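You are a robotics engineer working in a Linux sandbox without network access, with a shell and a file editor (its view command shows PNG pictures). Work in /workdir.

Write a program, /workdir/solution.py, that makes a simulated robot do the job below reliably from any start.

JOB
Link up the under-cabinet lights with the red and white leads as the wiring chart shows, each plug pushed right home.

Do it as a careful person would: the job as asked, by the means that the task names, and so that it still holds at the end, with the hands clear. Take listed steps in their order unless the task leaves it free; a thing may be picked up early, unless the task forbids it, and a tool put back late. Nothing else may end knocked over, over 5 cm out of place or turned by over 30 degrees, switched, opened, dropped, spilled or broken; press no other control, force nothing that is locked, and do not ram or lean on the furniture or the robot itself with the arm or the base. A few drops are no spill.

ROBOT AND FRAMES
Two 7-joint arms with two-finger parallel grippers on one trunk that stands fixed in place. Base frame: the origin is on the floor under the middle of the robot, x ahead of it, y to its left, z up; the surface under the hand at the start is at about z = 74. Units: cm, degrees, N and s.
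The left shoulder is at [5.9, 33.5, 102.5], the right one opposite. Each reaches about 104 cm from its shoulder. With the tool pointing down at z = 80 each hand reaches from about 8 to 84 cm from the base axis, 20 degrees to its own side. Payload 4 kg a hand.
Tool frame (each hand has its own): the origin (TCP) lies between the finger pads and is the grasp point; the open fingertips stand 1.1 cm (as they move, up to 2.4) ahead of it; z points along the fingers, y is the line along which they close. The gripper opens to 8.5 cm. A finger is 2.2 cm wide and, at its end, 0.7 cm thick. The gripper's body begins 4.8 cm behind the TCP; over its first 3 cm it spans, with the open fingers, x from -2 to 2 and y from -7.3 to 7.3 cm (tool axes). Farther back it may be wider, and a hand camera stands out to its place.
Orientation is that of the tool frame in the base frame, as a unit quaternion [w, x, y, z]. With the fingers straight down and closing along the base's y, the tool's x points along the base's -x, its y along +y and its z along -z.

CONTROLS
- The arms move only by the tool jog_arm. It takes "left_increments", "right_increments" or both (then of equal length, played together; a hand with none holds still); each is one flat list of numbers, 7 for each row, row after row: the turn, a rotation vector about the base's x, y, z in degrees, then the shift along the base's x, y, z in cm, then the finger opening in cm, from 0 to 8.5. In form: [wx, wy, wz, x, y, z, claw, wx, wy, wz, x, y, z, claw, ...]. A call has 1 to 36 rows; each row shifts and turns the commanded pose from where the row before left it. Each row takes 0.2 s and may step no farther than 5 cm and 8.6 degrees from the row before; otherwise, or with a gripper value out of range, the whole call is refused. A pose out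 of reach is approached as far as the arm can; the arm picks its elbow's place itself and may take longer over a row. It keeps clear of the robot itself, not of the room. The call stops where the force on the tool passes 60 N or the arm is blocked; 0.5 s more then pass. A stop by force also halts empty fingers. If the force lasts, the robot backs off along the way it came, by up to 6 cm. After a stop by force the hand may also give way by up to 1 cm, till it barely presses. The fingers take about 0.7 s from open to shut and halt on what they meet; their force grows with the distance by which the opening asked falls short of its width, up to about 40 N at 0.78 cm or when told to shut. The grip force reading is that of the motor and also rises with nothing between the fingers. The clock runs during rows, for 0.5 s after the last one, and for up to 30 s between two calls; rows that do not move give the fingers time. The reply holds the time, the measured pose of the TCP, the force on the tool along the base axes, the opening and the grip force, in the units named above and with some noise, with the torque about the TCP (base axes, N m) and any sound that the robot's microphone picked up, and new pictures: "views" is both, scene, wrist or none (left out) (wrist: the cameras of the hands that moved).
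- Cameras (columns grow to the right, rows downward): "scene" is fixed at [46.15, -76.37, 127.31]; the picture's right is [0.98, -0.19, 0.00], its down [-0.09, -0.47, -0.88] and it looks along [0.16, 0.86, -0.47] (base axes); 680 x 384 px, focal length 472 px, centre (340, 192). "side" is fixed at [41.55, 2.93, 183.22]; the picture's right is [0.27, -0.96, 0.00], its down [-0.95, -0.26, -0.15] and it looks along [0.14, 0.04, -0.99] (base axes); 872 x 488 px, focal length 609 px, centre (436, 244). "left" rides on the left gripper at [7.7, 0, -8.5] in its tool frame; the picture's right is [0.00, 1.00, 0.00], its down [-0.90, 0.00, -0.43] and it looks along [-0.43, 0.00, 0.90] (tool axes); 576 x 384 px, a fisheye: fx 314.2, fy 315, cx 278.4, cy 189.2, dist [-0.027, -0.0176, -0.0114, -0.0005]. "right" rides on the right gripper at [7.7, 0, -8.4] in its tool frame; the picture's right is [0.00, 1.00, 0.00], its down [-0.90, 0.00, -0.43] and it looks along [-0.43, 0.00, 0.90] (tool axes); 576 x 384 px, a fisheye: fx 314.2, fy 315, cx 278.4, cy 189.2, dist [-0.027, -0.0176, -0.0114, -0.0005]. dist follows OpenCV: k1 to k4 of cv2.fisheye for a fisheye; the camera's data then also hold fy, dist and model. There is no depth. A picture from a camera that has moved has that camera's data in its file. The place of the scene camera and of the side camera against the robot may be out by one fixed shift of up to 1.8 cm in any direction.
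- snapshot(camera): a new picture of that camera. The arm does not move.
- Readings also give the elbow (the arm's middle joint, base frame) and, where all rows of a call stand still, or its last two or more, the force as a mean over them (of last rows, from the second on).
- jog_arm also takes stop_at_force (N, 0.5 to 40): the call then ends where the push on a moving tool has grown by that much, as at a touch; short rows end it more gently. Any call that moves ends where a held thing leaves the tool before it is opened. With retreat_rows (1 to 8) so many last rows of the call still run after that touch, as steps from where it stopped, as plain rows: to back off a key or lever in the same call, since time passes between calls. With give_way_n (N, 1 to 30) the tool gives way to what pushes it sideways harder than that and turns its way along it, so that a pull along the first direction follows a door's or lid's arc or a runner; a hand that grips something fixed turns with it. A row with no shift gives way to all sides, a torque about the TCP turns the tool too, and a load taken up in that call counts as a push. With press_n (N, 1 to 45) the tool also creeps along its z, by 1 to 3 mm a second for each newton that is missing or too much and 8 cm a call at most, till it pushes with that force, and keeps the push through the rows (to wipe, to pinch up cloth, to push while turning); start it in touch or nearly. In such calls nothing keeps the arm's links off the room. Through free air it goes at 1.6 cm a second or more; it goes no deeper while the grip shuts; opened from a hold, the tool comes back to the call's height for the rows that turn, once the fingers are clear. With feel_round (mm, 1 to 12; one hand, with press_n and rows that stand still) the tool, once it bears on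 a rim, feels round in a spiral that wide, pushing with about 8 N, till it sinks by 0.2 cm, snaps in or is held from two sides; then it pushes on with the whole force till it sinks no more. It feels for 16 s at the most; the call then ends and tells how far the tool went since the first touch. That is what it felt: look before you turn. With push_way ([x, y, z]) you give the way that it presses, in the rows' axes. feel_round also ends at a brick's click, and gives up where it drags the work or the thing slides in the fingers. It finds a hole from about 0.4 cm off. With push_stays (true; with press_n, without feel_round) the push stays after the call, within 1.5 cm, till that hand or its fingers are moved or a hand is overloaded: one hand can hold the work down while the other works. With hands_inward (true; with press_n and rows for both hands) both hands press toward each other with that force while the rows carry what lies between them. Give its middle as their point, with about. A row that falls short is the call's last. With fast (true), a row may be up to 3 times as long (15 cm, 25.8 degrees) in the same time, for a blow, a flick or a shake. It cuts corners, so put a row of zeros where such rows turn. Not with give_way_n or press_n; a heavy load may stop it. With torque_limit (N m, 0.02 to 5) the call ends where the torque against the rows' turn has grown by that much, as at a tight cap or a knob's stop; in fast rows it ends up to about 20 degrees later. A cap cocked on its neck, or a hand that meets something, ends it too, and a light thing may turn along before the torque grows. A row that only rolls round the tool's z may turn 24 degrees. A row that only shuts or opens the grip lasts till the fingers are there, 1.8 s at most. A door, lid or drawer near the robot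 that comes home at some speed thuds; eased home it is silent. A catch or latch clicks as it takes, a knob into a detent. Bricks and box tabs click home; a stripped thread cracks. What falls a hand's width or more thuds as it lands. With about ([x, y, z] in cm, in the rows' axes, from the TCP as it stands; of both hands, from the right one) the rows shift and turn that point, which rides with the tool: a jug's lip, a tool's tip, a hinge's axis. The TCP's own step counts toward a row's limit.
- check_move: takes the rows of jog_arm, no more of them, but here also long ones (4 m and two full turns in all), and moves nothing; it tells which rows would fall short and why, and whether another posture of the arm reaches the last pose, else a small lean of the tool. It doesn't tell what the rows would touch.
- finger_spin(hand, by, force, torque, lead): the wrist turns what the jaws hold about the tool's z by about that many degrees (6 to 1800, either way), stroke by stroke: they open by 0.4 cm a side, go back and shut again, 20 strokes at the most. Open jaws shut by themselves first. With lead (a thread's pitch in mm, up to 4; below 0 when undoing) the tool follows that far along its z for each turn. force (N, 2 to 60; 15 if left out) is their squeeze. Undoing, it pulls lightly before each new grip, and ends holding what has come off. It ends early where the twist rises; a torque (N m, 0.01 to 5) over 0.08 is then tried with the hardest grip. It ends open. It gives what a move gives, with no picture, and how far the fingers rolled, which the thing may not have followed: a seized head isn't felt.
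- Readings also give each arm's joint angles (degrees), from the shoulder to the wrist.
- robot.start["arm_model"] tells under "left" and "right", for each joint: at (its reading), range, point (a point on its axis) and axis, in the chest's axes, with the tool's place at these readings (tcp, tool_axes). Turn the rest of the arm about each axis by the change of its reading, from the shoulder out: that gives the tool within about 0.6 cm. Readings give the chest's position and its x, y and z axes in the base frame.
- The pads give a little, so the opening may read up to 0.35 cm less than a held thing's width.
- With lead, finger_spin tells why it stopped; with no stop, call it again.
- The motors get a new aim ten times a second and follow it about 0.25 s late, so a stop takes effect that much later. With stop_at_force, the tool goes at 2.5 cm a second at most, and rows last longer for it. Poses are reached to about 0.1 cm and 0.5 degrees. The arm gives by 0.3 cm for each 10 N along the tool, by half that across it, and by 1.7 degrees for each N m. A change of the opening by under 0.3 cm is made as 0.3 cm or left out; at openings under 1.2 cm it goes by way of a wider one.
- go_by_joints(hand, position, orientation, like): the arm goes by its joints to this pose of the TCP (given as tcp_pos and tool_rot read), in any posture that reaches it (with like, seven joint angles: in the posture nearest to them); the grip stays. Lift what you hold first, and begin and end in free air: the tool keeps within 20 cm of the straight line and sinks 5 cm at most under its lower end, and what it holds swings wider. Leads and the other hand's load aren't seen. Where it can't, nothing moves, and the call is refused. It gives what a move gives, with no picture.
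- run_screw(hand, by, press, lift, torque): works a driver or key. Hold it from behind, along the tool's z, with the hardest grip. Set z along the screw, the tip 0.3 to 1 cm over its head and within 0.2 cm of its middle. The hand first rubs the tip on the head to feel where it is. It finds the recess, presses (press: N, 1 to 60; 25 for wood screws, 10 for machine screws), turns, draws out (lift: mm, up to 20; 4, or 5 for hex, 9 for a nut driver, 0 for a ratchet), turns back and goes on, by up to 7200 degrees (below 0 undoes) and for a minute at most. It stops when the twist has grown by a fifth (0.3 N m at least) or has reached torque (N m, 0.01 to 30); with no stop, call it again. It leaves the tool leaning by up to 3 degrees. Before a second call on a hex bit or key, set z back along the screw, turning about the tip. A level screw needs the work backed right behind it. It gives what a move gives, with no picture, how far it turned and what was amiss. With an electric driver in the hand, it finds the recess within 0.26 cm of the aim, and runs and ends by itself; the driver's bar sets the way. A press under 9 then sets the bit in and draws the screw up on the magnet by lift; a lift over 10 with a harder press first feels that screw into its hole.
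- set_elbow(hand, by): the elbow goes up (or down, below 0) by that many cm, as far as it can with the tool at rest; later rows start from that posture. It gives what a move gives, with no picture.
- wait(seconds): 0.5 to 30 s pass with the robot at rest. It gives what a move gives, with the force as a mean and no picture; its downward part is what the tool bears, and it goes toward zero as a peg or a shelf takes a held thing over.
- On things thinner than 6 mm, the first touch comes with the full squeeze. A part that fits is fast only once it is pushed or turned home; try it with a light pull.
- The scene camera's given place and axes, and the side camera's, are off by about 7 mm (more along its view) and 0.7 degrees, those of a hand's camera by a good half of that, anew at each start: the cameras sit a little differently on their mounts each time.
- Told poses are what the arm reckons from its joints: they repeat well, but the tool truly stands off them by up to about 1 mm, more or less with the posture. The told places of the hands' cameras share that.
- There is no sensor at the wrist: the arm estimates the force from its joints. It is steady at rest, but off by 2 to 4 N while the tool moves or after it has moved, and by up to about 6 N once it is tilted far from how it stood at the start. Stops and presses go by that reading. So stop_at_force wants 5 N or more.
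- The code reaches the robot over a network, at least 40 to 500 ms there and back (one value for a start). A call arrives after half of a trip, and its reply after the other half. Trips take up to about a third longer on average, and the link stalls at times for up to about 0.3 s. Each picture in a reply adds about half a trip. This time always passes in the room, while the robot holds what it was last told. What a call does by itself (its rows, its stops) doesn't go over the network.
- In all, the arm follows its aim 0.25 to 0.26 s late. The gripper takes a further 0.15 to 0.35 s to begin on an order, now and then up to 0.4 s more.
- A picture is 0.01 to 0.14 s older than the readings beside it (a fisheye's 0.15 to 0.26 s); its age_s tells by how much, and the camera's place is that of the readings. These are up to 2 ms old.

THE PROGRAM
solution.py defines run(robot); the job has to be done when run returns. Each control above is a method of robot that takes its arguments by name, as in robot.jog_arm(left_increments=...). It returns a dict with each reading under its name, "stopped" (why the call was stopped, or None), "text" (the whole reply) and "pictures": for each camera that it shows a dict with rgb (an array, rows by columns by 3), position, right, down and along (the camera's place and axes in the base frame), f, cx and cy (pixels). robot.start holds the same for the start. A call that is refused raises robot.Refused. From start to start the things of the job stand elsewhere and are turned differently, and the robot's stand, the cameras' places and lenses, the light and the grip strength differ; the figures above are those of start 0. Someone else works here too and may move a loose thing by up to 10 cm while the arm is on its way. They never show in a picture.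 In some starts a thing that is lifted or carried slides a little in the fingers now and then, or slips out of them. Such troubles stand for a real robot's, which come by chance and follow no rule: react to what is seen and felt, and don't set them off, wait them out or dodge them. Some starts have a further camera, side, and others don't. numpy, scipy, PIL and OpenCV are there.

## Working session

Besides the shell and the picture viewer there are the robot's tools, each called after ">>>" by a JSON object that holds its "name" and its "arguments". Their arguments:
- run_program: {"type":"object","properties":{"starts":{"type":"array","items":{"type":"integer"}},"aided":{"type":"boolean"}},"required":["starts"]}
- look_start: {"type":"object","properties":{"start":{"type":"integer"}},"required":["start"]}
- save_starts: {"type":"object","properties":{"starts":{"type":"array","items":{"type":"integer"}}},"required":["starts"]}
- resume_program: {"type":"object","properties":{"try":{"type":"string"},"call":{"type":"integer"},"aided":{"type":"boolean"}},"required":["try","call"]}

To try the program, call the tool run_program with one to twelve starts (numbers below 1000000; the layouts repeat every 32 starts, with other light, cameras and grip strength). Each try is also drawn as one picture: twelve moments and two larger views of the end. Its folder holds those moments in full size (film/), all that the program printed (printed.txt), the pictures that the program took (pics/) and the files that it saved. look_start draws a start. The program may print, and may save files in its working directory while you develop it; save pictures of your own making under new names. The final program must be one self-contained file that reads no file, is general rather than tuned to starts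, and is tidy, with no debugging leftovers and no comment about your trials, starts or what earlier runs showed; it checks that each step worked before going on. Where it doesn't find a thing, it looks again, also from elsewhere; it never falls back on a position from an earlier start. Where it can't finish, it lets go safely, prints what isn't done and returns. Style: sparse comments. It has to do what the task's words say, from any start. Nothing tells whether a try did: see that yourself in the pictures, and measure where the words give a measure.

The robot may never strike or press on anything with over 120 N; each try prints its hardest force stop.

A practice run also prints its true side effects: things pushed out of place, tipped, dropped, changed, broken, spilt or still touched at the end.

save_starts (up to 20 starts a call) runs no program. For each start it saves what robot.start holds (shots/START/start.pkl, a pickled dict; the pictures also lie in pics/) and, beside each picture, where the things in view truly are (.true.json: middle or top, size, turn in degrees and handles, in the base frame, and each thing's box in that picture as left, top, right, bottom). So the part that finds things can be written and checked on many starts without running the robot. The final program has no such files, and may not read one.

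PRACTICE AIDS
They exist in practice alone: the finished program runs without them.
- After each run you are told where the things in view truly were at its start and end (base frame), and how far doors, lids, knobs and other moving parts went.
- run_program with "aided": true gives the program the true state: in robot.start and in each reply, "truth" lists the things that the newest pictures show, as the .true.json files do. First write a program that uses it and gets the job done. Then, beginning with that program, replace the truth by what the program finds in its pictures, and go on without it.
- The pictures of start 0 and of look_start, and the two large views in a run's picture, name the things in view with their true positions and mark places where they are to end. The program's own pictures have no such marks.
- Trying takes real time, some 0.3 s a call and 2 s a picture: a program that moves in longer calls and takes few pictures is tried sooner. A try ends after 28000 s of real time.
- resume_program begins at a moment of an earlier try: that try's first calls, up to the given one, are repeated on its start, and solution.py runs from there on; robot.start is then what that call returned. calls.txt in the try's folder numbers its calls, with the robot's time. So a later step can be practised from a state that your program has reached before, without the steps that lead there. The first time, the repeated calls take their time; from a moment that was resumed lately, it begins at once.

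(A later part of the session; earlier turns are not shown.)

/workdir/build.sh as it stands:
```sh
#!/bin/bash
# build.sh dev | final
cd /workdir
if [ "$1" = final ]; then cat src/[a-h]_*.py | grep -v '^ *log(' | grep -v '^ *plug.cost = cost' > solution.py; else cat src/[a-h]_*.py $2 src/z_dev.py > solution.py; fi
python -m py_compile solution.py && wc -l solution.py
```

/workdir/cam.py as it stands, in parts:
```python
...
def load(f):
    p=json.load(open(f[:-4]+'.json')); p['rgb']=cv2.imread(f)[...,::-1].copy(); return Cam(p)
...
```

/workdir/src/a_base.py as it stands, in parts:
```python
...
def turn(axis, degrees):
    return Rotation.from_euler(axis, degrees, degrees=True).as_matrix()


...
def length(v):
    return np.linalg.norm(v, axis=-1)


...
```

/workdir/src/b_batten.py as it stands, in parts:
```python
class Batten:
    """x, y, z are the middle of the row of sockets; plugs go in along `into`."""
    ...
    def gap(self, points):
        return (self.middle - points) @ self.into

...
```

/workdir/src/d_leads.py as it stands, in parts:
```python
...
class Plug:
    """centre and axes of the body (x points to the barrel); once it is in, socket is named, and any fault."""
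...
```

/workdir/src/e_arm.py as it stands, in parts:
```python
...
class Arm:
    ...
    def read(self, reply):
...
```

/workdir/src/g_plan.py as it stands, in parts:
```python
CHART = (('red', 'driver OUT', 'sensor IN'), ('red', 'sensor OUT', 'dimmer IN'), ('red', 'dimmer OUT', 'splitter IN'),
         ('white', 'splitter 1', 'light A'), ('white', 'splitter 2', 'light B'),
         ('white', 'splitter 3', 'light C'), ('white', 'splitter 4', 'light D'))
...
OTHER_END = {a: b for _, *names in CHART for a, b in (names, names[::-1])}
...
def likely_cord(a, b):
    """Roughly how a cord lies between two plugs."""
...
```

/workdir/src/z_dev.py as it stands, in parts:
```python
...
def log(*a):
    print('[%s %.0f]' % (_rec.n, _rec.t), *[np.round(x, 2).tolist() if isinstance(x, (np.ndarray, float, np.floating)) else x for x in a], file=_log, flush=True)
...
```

>>> {"name": "run_program", "arguments": {"starts": [73,86,310,313]}}

```text
start 73: the program ran to its end; ended at 20 s after 6 calls; force stops 0; side effects: none; picture: runs/023_start73/film.png
truly, at the start (base frame, cm): link lead middle [57.1, 52.5, 74.2]; barrel plug middle [67.7, 48.7, 74.6], turned -122.0 degrees; barrel plug middle [65.2, 44.7, 74.6], turned -122.0 degrees; link lead middle [52.1, 32.0, 74.2]; barrel plug middle [62.4, 36.4, 74.6], turned -79.0 degrees; barrel plug middle [63.3, 31.7, 74.6], turned -79.0 degrees; link lead middle [50.9, 17.7, 74.3]; barrel plug middle [58.8, 25.3, 74.6], turned -60.0 degrees; barrel plug middle [61.6, 21.6, 74.6], turned -59.0 degrees; link lead middle [51.0, 12.6, 74.3]; barrel plug middle [62.0, 15.0, 74.6], turned -84.0 degrees; barrel plug middle [61.8, 11.8, 74.6], turned -89.0 degrees; link lead middle [56.2, -4.6, 74.2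]; barrel plug middle [64.9, 2.4, 74.6], turned -64.0 degrees; barrel plug middle [67.1, -1.9, 74.6], turned -64.0 degrees; link lead middle [54.7, -13.5, 74.4]
truly, at the end (base frame, cm): link lead middle [57.1, 52.5, 74.2]; barrel plug middle [67.7, 48.7, 74.6], turned -122.0 degrees; barrel plug middle [65.2, 44.7, 74.6], turned -122.0 degrees; link lead middle [52.1, 32.0, 74.2]; barrel plug middle [62.4, 36.4, 74.6], turned -79.0 degrees; barrel plug middle [63.3, 31.7, 74.6], turned -79.0 degrees; link lead middle [50.9, 17.7, 74.3]; barrel plug middle [58.8, 25.3, 74.6], turned -60.0 degrees; barrel plug middle [61.6, 21.6, 74.6], turned -59.0 degrees; link lead middle [51.0, 12.6, 74.3]; barrel plug middle [62.0, 15.0, 74.6], turned -84.0 degrees; barrel plug middle [61.8, 11.8, 74.6], turned -89.0 degrees; link lead middle [56.2, -4.6, 74.2]; barrel plug middle [64.9, 2.4, 74.6], turned -64.0 degrees; barrel plug middle [67.1, -1.9, 74.6], turned -64.0 degrees; link lead middle [54.7, -13.5, 74.4]
left [-50.0, 36.0, -56.0, 92.0, 32.0, 69.0, 167.0] 18.4
right [-50.0, 37.0, -57.0, 92.0, 32.0, 69.0, 166.0] 20.3

start 86: the program ran to its end; ended at 26 s after 4 calls; force stops 0; side effects: none; picture: runs/023_start86/film.png
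truly, at the start (base frame, cm): link lead middle [52.8, 49.5, 74.2]; barrel plug middle [63.7, 47.0, 74.6], turned -115.0 degrees; barrel plug middle [61.7, 42.7, 74.6], turned -115.0 degrees; link lead middle [48.8, 33.9, 74.2]; barrel plug middle [59.8, 36.0, 74.6], turned -91.0 degrees; barrel plug middle [59.7, 31.2, 74.6], turned -91.0 degrees; link lead middle [54.7, 28.5, 74.2]; barrel plug middle [66.3, 28.5, 74.6], turned -116.0 degrees; barrel plug middle [64.2, 24.2, 74.6], turned -116.0 degrees; link lead middle [53.4, 12.9, 74.2]; barrel plug middle [64.5, 12.2, 74.6], turned -106.0 degrees; barrel plug middle [63.2, 7.5, 74.6], turned -106.0 degrees; link lead middle [51.5, -2.2, 74.2]; barrel plug middle [61.7, 2.9, 74.6], turned -73.0 degrees; barrel plug middle [62.5, -1.5, 74.6], turned -77.0 degrees; link lead middle [52.5, -7.9, 74.4]
truly, at the end (base frame, cm): link lead middle [52.8, 49.5, 74.2]; barrel plug middle [63.7, 47.0, 74.6], turned -115.0 degrees; barrel plug middle [61.7, 42.7, 74.6], turned -115.0 degrees; link lead middle [48.8, 33.9, 74.2]; barrel plug middle [59.8, 36.0, 74.6], turned -91.0 degrees; barrel plug middle [59.7, 31.2, 74.6], turned -91.0 degrees; link lead middle [54.7, 28.5, 74.2]; barrel plug middle [66.3, 28.5, 74.6], turned -116.0 degrees; barrel plug middle [64.2, 24.2, 74.6], turned -116.0 degrees; link lead middle [53.4, 12.9, 74.2]; barrel plug middle [64.5, 12.2, 74.6], turned -106.0 degrees; barrel plug middle [63.2, 7.5, 74.6], turned -106.0 degrees; link lead middle [51.5, -2.2, 74.2]; barrel plug middle [61.7, 2.9, 74.6], turned -73.0 degrees; barrel plug middle [62.5, -1.5, 74.6], turned -77.0 degrees; link lead middle [52.5, -7.9, 74.4]
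left [-50.0, 36.0, -56.0, 92.0, 32.0, 69.0, 167.0] 22.1
right [-42.0, 31.0, -42.0, 92.0, 22.0, 66.0, 175.0] 25.4

start 310: the program ran to its end; ended at 23 s after 4 calls; force stops 0; side effects: none; picture: runs/023_start310/film.png
truly, at the start (base frame, cm): link lead middle [52.7, 49.5, 74.2]; barrel plug middle [63.7, 47.1, 74.6], turned -115.0 degrees; barrel plug middle [61.7, 42.7, 74.6], turned -115.0 degrees; link lead middle [48.8, 33.9, 74.2]; barrel plug middle [59.8, 36.0, 74.6], turned -91.0 degrees; barrel plug middle [59.6, 31.2, 74.6], turned -91.0 degrees; link lead middle [54.7, 28.5, 74.2]; barrel plug middle [66.3, 28.5, 74.6], turned -116.0 degrees; barrel plug middle [64.2, 24.2, 74.6], turned -116.0 degrees; link lead middle [53.4, 13.0, 74.2]; barrel plug middle [64.5, 12.2, 74.6], turned -106.0 degrees; barrel plug middle [63.2, 7.6, 74.6], turned -106.0 degrees; link lead middle [51.5, -2.2, 74.2]; barrel plug middle [61.7, 2.9, 74.6], turned -73.0 degrees; barrel plug middle [62.5, -1.5, 74.6], turned -77.0 degrees; link lead middle [52.5, -7.9, 74.4]
truly, at the end (base frame, cm): link lead middle [52.7, 49.5, 74.2]; barrel plug middle [63.7, 47.1, 74.6], turned -115.0 degrees; barrel plug middle [61.7, 42.7, 74.6], turned -115.0 degrees; link lead middle [48.8, 33.9, 74.2]; barrel plug middle [59.8, 36.0, 74.6], turned -91.0 degrees; barrel plug middle [59.6, 31.2, 74.6], turned -91.0 degrees; link lead middle [54.7, 28.5, 74.2]; barrel plug middle [66.3, 28.5, 74.6], turned -116.0 degrees; barrel plug middle [64.2, 24.2, 74.6], turned -116.0 degrees; link lead middle [53.4, 13.0, 74.2]; barrel plug middle [64.5, 12.2, 74.6], turned -106.0 degrees; barrel plug middle [63.2, 7.6, 74.6], turned -106.0 degrees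; link lead middle [51.5, -2.2, 74.2]; barrel plug middle [61.7, 2.9, 74.6], turned -73.0 degrees; barrel plug middle [62.5, -1.5, 74.6], turned -77.0 degrees; link lead middle [52.5, -7.9, 74.4]
left [-50.0, 37.0, -57.0, 91.0, 32.0, 70.0, 167.0] 20.1
right [-42.0, 31.0, -42.0, 92.0, 22.0, 66.0, 175.0] 23.2

start 313: the program ran to its end; ended at 14 s after 4 calls; force stops 0; side effects: none; picture: runs/023_start313/film.png
truly, at the start (base frame, cm): link lead middle [56.3, 42.4, 74.2]; barrel plug middle [67.2, 39.7, 74.6], turned -116.0 degrees; barrel plug middle [65.0, 35.4, 74.6], turned -116.0 degrees; link lead middle [57.0, 26.2, 74.2]; barrel plug middle [67.9, 28.8, 74.6], turned -89.0 degrees; barrel plug middle [68.0, 24.0, 74.6], turned -89.0 degrees; link lead middle [54.9, 16.1, 74.2]; barrel plug middle [65.1, 20.6, 74.6], turned -79.0 degrees; barrel plug middle [66.1, 15.9, 74.6], turned -79.0 degrees; link lead middle [51.0, -0.4, 74.2]; barrel plug middle [61.2, 4.2, 74.6], turned -78.0 degrees; barrel plug middle [62.2, -0.5, 74.6], turned -78.0 degrees; link lead middle [55.3, -13.9, 74.3]; barrel plug middle [65.4, -9.0, 74.6], turned -77.0 degrees; barrel plug middle [66.6, -13.7, 74.6], turned -77.0 degrees; link lead middle [46.5, -20.0, 74.2]
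truly, at the end (base frame, cm): link lead middle [56.3, 42.4, 74.2]; barrel plug middle [67.2, 39.7, 74.6], turned -116.0 degrees; barrel plug middle [65.0, 35.4, 74.6], turned -116.0 degrees; link lead middle [57.0, 26.2, 74.2]; barrel plug middle [67.9, 28.8, 74.6], turned -89.0 degrees; barrel plug middle [68.0, 24.0, 74.6], turned -89.0 degrees; link lead middle [54.9, 16.1, 74.2]; barrel plug middle [65.1, 20.6, 74.6], turned -79.0 degrees; barrel plug middle [66.1, 15.9, 74.6], turned -79.0 degrees; link lead middle [51.0, -0.4, 74.2]; barrel plug middle [61.2, 4.2, 74.6], turned -78.0 degrees; barrel plug middle [62.2, -0.5, 74.6], turned -78.0 degrees; link lead middle [55.3, -13.9, 74.3]; barrel plug middle [65.4, -9.0, 74.6], turned -77.0 degrees; barrel plug middle [66.6, -13.7, 74.6], turned -77.0 degrees; link lead middle [46.5, -20.0, 74.2]
left [-50.0, 36.0, -56.0, 91.0, 32.0, 70.0, 167.0] 11.2
right [-47.0, 34.0, -50.0, 92.0, 27.0, 68.0, 171.0] 14.0
```

```bash
cd /workdir; grep -h "POSTURE" runs/023*/log.txt | cut -c1-200; for s in 83 87 95; do echo == $s; grep -v "trace\|SIGHT\|STEP\|pushed\|carried\|pairs\|SEATED" runs/020_start$s/log.txt | grep -A9 "DRAG\|NUDGE\|UNHOOK" | grep "DRAG\|NUDGE\|UNHOOK\|HAUL\|TAKE\|stopped\|found\|CONNECT\|by body\|TUGG" | cut -c1-210 | head -36; done
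```

```text
[2 18] POSTURE left [-46.1, 18.2, -60.4, 88.2, 15.9, 83.0, 144.9] [0.02, -0.01, -0.01, 0.04, -0.09, 0.13] None 18.2
[2 10] POSTURE left [-45.9, 17.9, -60.1, 88.3, 15.8, 82.9, 145.2] [0.05, -0.01, -0.03, -0.08, 0.04, 0.23] None 9.5
[2 10] POSTURE left [-46.1, 18.1, -60.2, 88.1, 15.8, 83.1, 145.0] [0.02, 0.02, -0.02, 0.15, -0.09, 0.13] None 9.7
[4 17] POSTURE right [-46.5, 18.3, -61.0, 88.1, 16.0, 83.2, 145.0] [0.03, 0.0, 0.04, 0.19, -0.11, -0.02] None 16.6
[2 19] POSTURE left [-46.3, 18.2, -60.4, 88.0, 15.7, 83.2, 145.2] [-0.01, 0.04, -0.01, 0.04, -0.36, -0.05] None 19.2
== 83
[330 867] DRAG [67.14, 7.05, 74.63] [-10.57, 5.57, -0.0]
[331 867] HAUL 0.68 [55.0, 7.76, 76.88, 6.51, 0.0, 0.0]
[331 867] TAKE right [55.64, 4.79, 76.45, 36.51, 0.0, 0.0] open 2.0 cost 0.68 lean 0 flip 0 
[336 881] right go [55.0, 7.76, 76.88, 6.51, 0.0, 0.0] off [0.34, -3.81, 0.68, 29.6, 1.27, -0.17] F [1.4, 0.1, -0.9] w 0.27 {'stop_at_force': 10} ['stopped in row 7 (right hand): the force on the tool changed b
[376 978] DRAG [67.38, 8.11, 74.63] [-10.81, 4.51, -0.0]
[377 978] HAUL 2.3 [49.74, 9.24, 77.02, -57.35, 0.0, 0.0]
[377 978] TAKE right [54.79, -3.25, 76.45, -27.35, 0.0, 0.0] open 1.5 cost 2.3 lean 0 flip 180 
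[382 999] right go [49.74, 9.24, 77.02, -57.35, 0.0, 0.0] off [5.81, -8.39, 8.49, 15.15, 0.43, 0.16] F [1.9, -1.5, -0.8] w 0.32 {'stop_at_force': 10} ['stopped in row 34 (right hand): the force on the tool chan
[422 1097] DRAG [66.69, 7.67, 74.63] [-10.12, 4.95, -0.0]
[423 1097] HAUL 1.08 [50.59, 9.67, 76.89, -70.71, 0.0, 0.0]
[423 1097] TAKE right [53.64, -3.2, 76.45, -40.71, 0.0, 0.0] open 2.0 cost 1.08 lean 0 flip 180 
[428 1115] right go [50.59, 9.67, 76.89, -70.71, 0.0, 0.0] off [3.3, -8.12, 1.16, 15.69, 0.86, 0.58] F [2.3, -0.7, -0.1] w 0.27 {'stop_at_force': 10} ['stopped in row 25 (right hand): the force on the tool chan
[454 1177] NUDGE [68.66, 9.45, 74.63] [-0.66, -4.07, 0.0] 0.3
[454 1177] TAKE left [66.79, 9.3, 77.06, 4.82, 24.0, 0.0] open 2.0 cost 0.3 lean 24 flip 0 
[497 1282] NUDGE [68.0, 5.55, 74.63] [-0.01, -2.5, 0.0] 2.32
[498 1289] TAKE left [67.42, 5.27, 76.94, -0.2, 7.0, 0.0] open 2.4 cost 2.32 lean 7 flip 0 
== 87
[235 675] DRAG [67.05, 2.16, 74.65] [-4.49, -3.63, -0.0]
[236 675] HAUL 0.96 [56.59, -13.07, 76.98, -119.09, 0.0, 0.0]
[236 675] TAKE right [52.13, -7.15, 76.47, -89.09, 0.0, 0.0] open 2.0 cost 0.96 lean 0 flip 180 
[277 794] DRAG [65.82, 2.11, 74.65] [-3.25, -3.57, -0.0]
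[278 794] HAUL 0.13 [59.67, -4.65, 76.82, -132.3, 0.0, 0.0]
[278 794] TAKE right [63.32, -1.38, 76.52, -128.37, 0.0, 0.0] open 2.0 cost 0.13 lean 0 flip 180 
[321 925] DRAG [63.01, -0.65, 74.65] [-3.44, -2.31, -0.0]
[322 925] HAUL 0.43 [54.34, -6.48, 76.99, 33.88, 0.0, 0.0]
[322 925] TAKE right [58.12, -4.58, 76.47, 43.92, 0.0, 0.0] open 1.5 cost 0.43 lean 0 flip 0 
[327 946] right go [54.34, -6.48, 76.99, 33.88, 0.0, 0.0] off [0.74, -0.11, 0.72, -0.17, 1.05, -0.08] F [4.0, 0.6, -0.1] w 0.27 {'stop_at_force': 10} ['stopped in row 19 (right hand): the force on the tool chan
[331 953] UNHOOK
[454 1312] DRAG [65.37, 5.83, 74.65] [-2.8, -7.3, -0.0]
[455 1312] HAUL 0.93 [57.09, -15.75, 76.99, -110.98, 0.0, 0.0]
[455 1312] TAKE right [53.97, -4.05, 76.47, -114.69, 0.0, 0.0] open 2.0 cost 0.93 lean 0 flip 180 
[460 1331] right go [57.09, -15.75, 76.99, -110.98, 0.0, 0.0] off [-3.17, 10.56, 0.55, -4.04, -1.1, 0.84] F [5.6, 2.4, 1.0] w 0.27 {'stop_at_force': 10} ['stopped in row 8 (right hand): the force on the tool ch
== 95
[175 526] DRAG [65.41, 27.59, 74.69] [-4.41, -3.09, -0.0]
[176 526] HAUL 0.39 [54.22, 19.73, 77.08, 35.09, 0.0, 0.0]
[176 526] TAKE left [57.44, 25.41, 76.51, 22.59, 0.0, 0.0] open 2.0 cost 0.39 lean 0 flip 0 
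[324 955] DRAG [66.95, 10.65, 74.69] [-5.92, 1.85, -0.0]
[325 955] HAUL 0.15 [56.93, 13.78, 76.86, -17.34, 0.0, 0.0]
[325 955] TAKE left [62.73, 11.43, 76.52, -10.4, 0.0, 0.0] open 2.0 cost 0.15 lean 0 flip 0 
[347 1017] NUDGE [62.37, 10.13, 74.69] [0.41, 2.89, 0.0] 0.05
[347 1017] TAKE left [62.07, 10.69, 76.77, -39.13, 7.0, 0.0] open 2.4 cost 0.05 lean 7 flip 0 slide
```

```bash
cd /workdir && ./build.sh dev && cat > t20.py <<'E'
"for each first CONNECT of a plug: predicted cover by finished loops / own cord against the grip cost met"
import glob,re,pickle,sys,numpy as np
G={'log':lambda *a:None}
exec(''.join(open(f).read() for f in sorted(glob.glob('src/[a-h]_*.py'))),G); globals().update(G)
def entries(p):
    f=open(p,'rb')
    while True:
        try: yield pickle.load(f)
        except EOFError: return
def state(e):
    n,rows,arms,bb,_=e
    plugs=[Plug(p['colour'],p['centre'],p['axes']) for p in rows]
    for p,row in zip(plugs,rows): p.__dict__.update(row); p.mate=None if row['mate'] is None else plugs[row['mate']]
    return n,Batten(*bb),[p for p in plugs if not p.socket],{p.socket:p for p in plugs if p.socket}
if __name__=='__main__':
  rows=[]
  for d in sorted(glob.glob('runs/01[58]_start*')+glob.glob('runs/020_start*')):
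    S=[state(e) for e in entries(d+'/jobs.pkl')]; done=set()
    for l in open(d+'/log.txt'):
        m=re.match(r'\[(\d+) \d+\] CONNECT (.*?) (\[.*?\]) (\S+) \S+ best (\S+) ?(covered)?',l)
        if not m or m[2] in done: continue
        done.add(m[2]); n,b,loose,seated=[s for s in S if s[0]<=int(m[1])][-1]
        c=np.array(eval(m[3])); p=Plug('x',c,turn('z',float(m[4])))
        ds={k[1]:length((likely_cord(seated[k[1]],seated[k[2]])-c)[:,:2]).min() for k in CHART if k[1] in seated and k[2] in seated}
        k=min(ds,key=ds.get,default='-'); own=OTHER_END[m[2]] in seated
        do=length((likely_cord(seated[OTHER_END[m[2]]],p)[:30]-c)[:,:2]).min() if own else 99
        near=sorted(length(q.centre-c) for q in loose)[1:2] or [99]
        rows.append((d[5:],m[2],round(b.gap(c),1),k,round(ds.get(k,99),1),round(do,1),round(near[0],1),9 if m[5]=='None' else float(m[5])+2*bool(m[6])))
  for r in rows:
    if r[-1]>1.2: print(*r,sep=' | ')
  for lo,hi in((0,1),(1,1.5),(1.5,2),(2,2.5),(2.5,3.3),(3.3,5),(5,999)):
    a=[r[-1]>1.2 for r in rows if lo<=r[4]<hi]; o=[r[-1]>1.2 for r in rows if lo<=r[5]<hi]; print(lo,hi,'loops',sum(a),len(a),'own',sum(o),len(o))
E
python t20.py
```

```text
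1442 solution.py
015_start51 | light B | 5.5 | splitter 1 | 2.9 | 13.2 | 99 | 1.5
015_start55 | light B | 5.2 | splitter 1 | 2.6 | 15.4 | 8.7 | 4.5
015_start55 | splitter IN | 9.6 | splitter 1 | 1.0 | 8.3 | 24.4 | 1.31
015_start56 | dimmer IN | 2.4 | splitter 1 | 2.4 | 13.4 | 26.1 | 9
015_start57 | dimmer OUT | 8.1 | splitter 1 | 6.8 | 18.7 | 8.4 | 1.43
015_start57 | splitter 3 | 10.5 | splitter 2 | 1.2 | 99 | 13.8 | 1.54
018_start70 | splitter IN | 7.4 | splitter 1 | 1.0 | 5.9 | 26.8 | 8.28
018_start73 | light B | 7.8 | splitter 1 | 3.3 | 99 | 4.7 | 3.61
018_start75 | dimmer OUT | 10.2 | splitter 1 | 1.8 | 99 | 5.3 | 2.01
018_start78 | splitter IN | 8.0 | splitter 1 | 0.7 | 6.2 | 18.3 | 5.279999999999999
018_start79 | splitter 4 | 8.4 | splitter 3 | 1.9 | 10.0 | 99 | 2.9
018_start81 | splitter 2 | 10.3 | splitter 1 | 11.2 | 13.7 | 3.2 | 8.05
018_start81 | splitter 3 | 11.4 | splitter 1 | 1.3 | 18.1 | 12.9 | 2.5
018_start81 | splitter IN | 6.7 | splitter 1 | 0.3 | 6.4 | 39.1 | 2.52
018_start82 | light B | 7.7 | splitter 1 | 2.0 | 99 | 5.0 | 6.75
020_start111 | splitter IN | 12.0 | splitter 1 | 1.7 | 18.0 | 26.7 | 2.88
020_start111 | splitter 4 | 8.3 | splitter 3 | 1.3 | 9.3 | 99 | 6.28
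020_start113 | splitter 2 | 11.3 | splitter 1 | 12.9 | 16.1 | 2.1 | 7.12
020_start113 | splitter IN | 6.7 | splitter 1 | 0.4 | 6.3 | 25.3 | 2.15
020_start83 | light B | 5.5 | splitter 1 | 2.8 | 13.5 | 35.5 | 2.22
020_start84 | light A | 5.7 | splitter 2 | 0.5 | 6.6 | 34.1 | 4.83
020_start87 | light B | 5.5 | splitter 1 | 2.6 | 15.3 | 8.6 | 4.66
020_start95 | sensor OUT | 7.1 | driver OUT | 1.3 | 7.6 | 11.3 | 7.82
020_start95 | splitter IN | 5.6 | splitter 1 | 1.0 | 5.7 | 30.4 | 5.140000000000001
020_start96 | light B | 6.2 | splitter 1 | 1.7 | 99 | 4.8 | 4.79
020_start99 | splitter 1 | 4.3 | splitter 2 | 2.5 | 99 | 4.8 | 4.79
020_start99 | light A | 12.7 | dimmer OUT | 2.4 | 99 | 3.2 | 2.16
0 1 loops 4 13 own 0 0
1 1.5 loops 7 8 own 0 0
1.5 2 loops 4 5 own 0 0
2 2.5 loops 3 11 own 0 0
2.5 3.3 loops 5 18 own 0 2
3.3 5 loops 1 48 own 0 20
5 999 loops 3 317 own 27 398
```

```bash
cd /workdir; ls; wc -l src/*.py; cat build.sh; cat ev.sh; ls /tmp/e4.py; free -g
```

```text
__pycache__
base0.py
build.sh
cal0.py
cal1.py
cam.py
dev.py
drags.py
endview.py
ev.sh
ins.py
mont.py
old
pics
pm.py
rec.py
resume.py
runs
shots
solution.py
src
start0
t.py
t10.py
t11.py
t12.py
t2.py
t20.py
t3.py
t4.py
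t5.py
t6.py
t7.py
t8.py
t9.py
tweak.py
v
  102 src/a_base.py
  117 src/b_batten.py
   55 src/c_sight.py
  235 src/d_leads.py
  110 src/e_arm.py
  128 src/f_grasp.py
   95 src/g_plan.py
  557 src/h_job.py
   43 src/z_dev.py
 1442 total
#!/bin/bash
# build.sh dev | final
cd /workdir
if [ "$1" = final ]; then cat src/[a-h]_*.py | grep -v '^ *log(' | grep -v '^ *plug.cost = cost' > solution.py; else cat src/[a-h]_*.py $2 src/z_dev.py > solution.py; fi
python -m py_compile solution.py && wc -l solution.py
#!/bin/bash
# ev.sh RUN [starts]: compact event summary
r=$1; shift
for d in $(if [ $# = 0 ]; then ls -d runs/${r}_start*; else for s in "$@"; do echo runs/${r}_start$s; done; fi); do
python - $d <<'P'
import sys,re
L=open(sys.argv[1]+'/log.txt').read().split('\n');out=[]
for l in L:
    m=re.match(r'\[(\d+) \d+\] (.*)',l)
    if not m:
        if 'Error' in l: out.append(l)
        continue
    n,t=m.groups()
    if t.startswith('SEATED'): out.append('.' if 'True' in t else f'{n}:nosnap')
    elif re.match('REEL|NUDGE|UNHOOK|TUGGED|DRAG|PUT|REDO|SNAG|PRESS|UNPLUG|UNSEATED|MISSED|NOT THERE|NO CORD|DROPPED|FELT',t): out.append(f' {n}:'+(t[:9] if t.startswith('FELT') else 'DRAG0' if t.startswith('DRAG') and t.endswith('None') else t.split(' [')[0].replace(' ','_'))+' ')
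    elif 'TALLY' in t: out.append(f' {n}:T ')
    elif 'heard: pop' in t: out.append(f' {n}:pop ')
    elif 'thud' in t: out.append(f' {n}:thud ')
    elif 'left the tool' in t: out.append(f' {n}:slip ')
    elif 'blocked' in t: out.append(f' {n}:blocked ')
    elif t.startswith('OUT'): v=eval(t[4:]);out.append(f' OUT {min(v)}..{max(v)}')
    elif t.startswith('WIRING'):
        v=eval(t[7:]);ok=[b for a,b,c in v]==['sensor IN','dimmer IN','splitter IN','light A','light B','light C','light D'];out.append(f' WIRING {"ok" if ok else v} {min(c for a,b,c in v)}')
print(sys.argv[1][5:],L[-2].split(']')[0]+']',re.sub(' +',' ',''.join(out)))
P
done
/tmp/e4.py
               total        used        free      shared  buff/cache   available
Mem:               3           0           3           0           0           3
Swap:              0           0           0
```

```bash
cd /workdir; cat src/g_plan.py
```

```text
CHART = (('red', 'driver OUT', 'sensor IN'), ('red', 'sensor OUT', 'dimmer IN'), ('red', 'dimmer OUT', 'splitter IN'),
         ('white', 'splitter 1', 'light A'), ('white', 'splitter 2', 'light B'),
         ('white', 'splitter 3', 'light C'), ('white', 'splitter 4', 'light D'))
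COLOUR = {name: colour for colour, *names in CHART for name in names}
OTHER_END = {a: b for _, *names in CHART for a, b in (names, names[::-1])}
UNTRACED = 75.0


def seated_plug(batten, name):
    return Plug(COLOUR[name], batten.at(PLUG_LENGTH / 2, SOCKETS[name]), turn('z', batten.yaw), name)


def likely_cord(a, b):
    """Roughly how a cord lies between two plugs."""
    t = np.linspace(0, 1, 50)[:, None]
    for handle in np.arange(26, 1, -1.5):
        first, second = a.tail - handle * heading(a.yaw), b.tail - handle * heading(b.yaw)
        curve = (1 - t) ** 3 * a.tail + 3 * t * (1 - t) * ((1 - t) * first + t * second) + t ** 3 * b.tail
        if length(np.diff(curve, axis=0)).sum() < CORD_LENGTH:
            break
    return curve


def cover(cord, plug):
    """From 0 to 1: how far a cord lies in the way of taking a plug."""
    return float(np.clip((3.3 - length((cord - plug.centre)[:, :2]).min()) / 1.8, 0, 1))


def matchings(items):
    if not items:
        yield []
    for other in items[1:]:
        for rest in matchings([item for item in items[1:] if item is not other]):
            yield [(items[0], other)] + rest


def pair_up(ends, sight, others):
    """Set mate, cord and trust of each end from the cords traced now and from what was known before."""
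    if len(ends) % 2:
        ends = ends + [Plug(None, np.zeros(3), np.eye(3))]
    traces = {end: sight.trace(end, [e for e in ends if e is not end], others) for end in ends}
    costs = {}
    for a, b in itertools.combinations(ends, 2):
        traced = min(traces[a].get(b, (UNTRACED,))[0], traces[b].get(a, (UNTRACED,))[0], UNTRACED)
        side_by_side = abs(length(a.centre - b.centre) - 4.8) < 1.2 and a.way @ b.way > 0.95
        costs[a, b] = traced - (min(a.trust, b.trust, 12) if a.mate is b else 3 * (side_by_side and a.mate is b.mate))
        log('  trace', a.centre[:2], b.centre[:2], traced, costs[a, b]) if traced < UNTRACED or a.mate is b else None
    ranked = sorted(((sum(costs[pair] for pair in pairs), pairs) for pairs in matchings(ends)), key=lambda m: m[0])
    for pair in ranked[0][1]:
        margin = next((cost for cost, pairs in ranked if pair not in pairs), np.inf) - ranked[0][0]
        for a, b in (pair, pair[::-1]):
            a.mate, a.trust = b, margin
            out, back = traces[a].get(b, (np.inf,)), traces[b].get(a, (np.inf,))
            if min(out[0], back[0]) < UNTRACED:
                a.cord = out[1] if out[0] < back[0] + 10 else back[1][::-1]
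            else:
                a.cord = traces[a].get(None, (0, None))[1]


def next_lead(loose, seated, batten):
    """The plug to take next and its socket, such that finished loops cover few of the plugs that are still loose."""
    leads = [(a, a.mate) for i, a in enumerate(loose) if a.mate in loose[i + 1:]]
    homes = {name: seated_plug(batten, name) for name in SOCKETS}
    loops = {link: likely_cord(homes[link[1]], homes[link[2]]) for link in CHART}
    covers = {(link, lead): sum(cover(loops[link], plug) for plug in lead) for link in CHART for lead in leads}

    def effort(plug, name):
        sides = np.array([plug.centre[1], homes[name].centre[1]])
        across = sides.min() < -11 and sides.max() > 11
        return (length(plug.centre - homes[name].centre) / 22) ** 2 + 0.6 * across + max(plug.nudges + plug.drags - 1, 0)

    @functools.cache
    def opening(link, lead):
        options = []
        for (first, second), (name, other) in itertools.product((lead, lead[::-1]), (link[1:], link[:0:-1])):
            crossed = (first.centre - second.centre) @ batten.along * (SOCKETS[name] - SOCKETS[other]) < 0
            cost = effort(first, name) + effort(second, other) + 0.2 * effort(first, name) + 0.5 * crossed
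            options.append((cost + cover(likely_cord(homes[name], second)[:30], second), first, name))
        return min(options, key=lambda option: option[0])

    @functools.cache
    def best(links, leads):
        options = [(0.0, None, None)] if not links or not leads else []
        for link, lead in itertools.product(links, leads):
            if link[0] == lead[0].colour:
                cost, plug, name = opening(link, lead)
                rest = tuple(other for other in leads if other is not lead)
                cost += sum(covers[link, other] for other in rest)
                cost += 0.4 * sum(cover(other[0].cord, p) for other in rest if other[0].cord is not None for p in lead)
                options.append((cost + best(tuple(k for k in links if k is not link), rest)[0], plug, name))
        return min(options, key=lambda option: option[0], default=(99.0, None, None))

    return best(tuple(link for link in CHART if not set(link[1:]) & set(seated)), tuple(leads))[1:]
```

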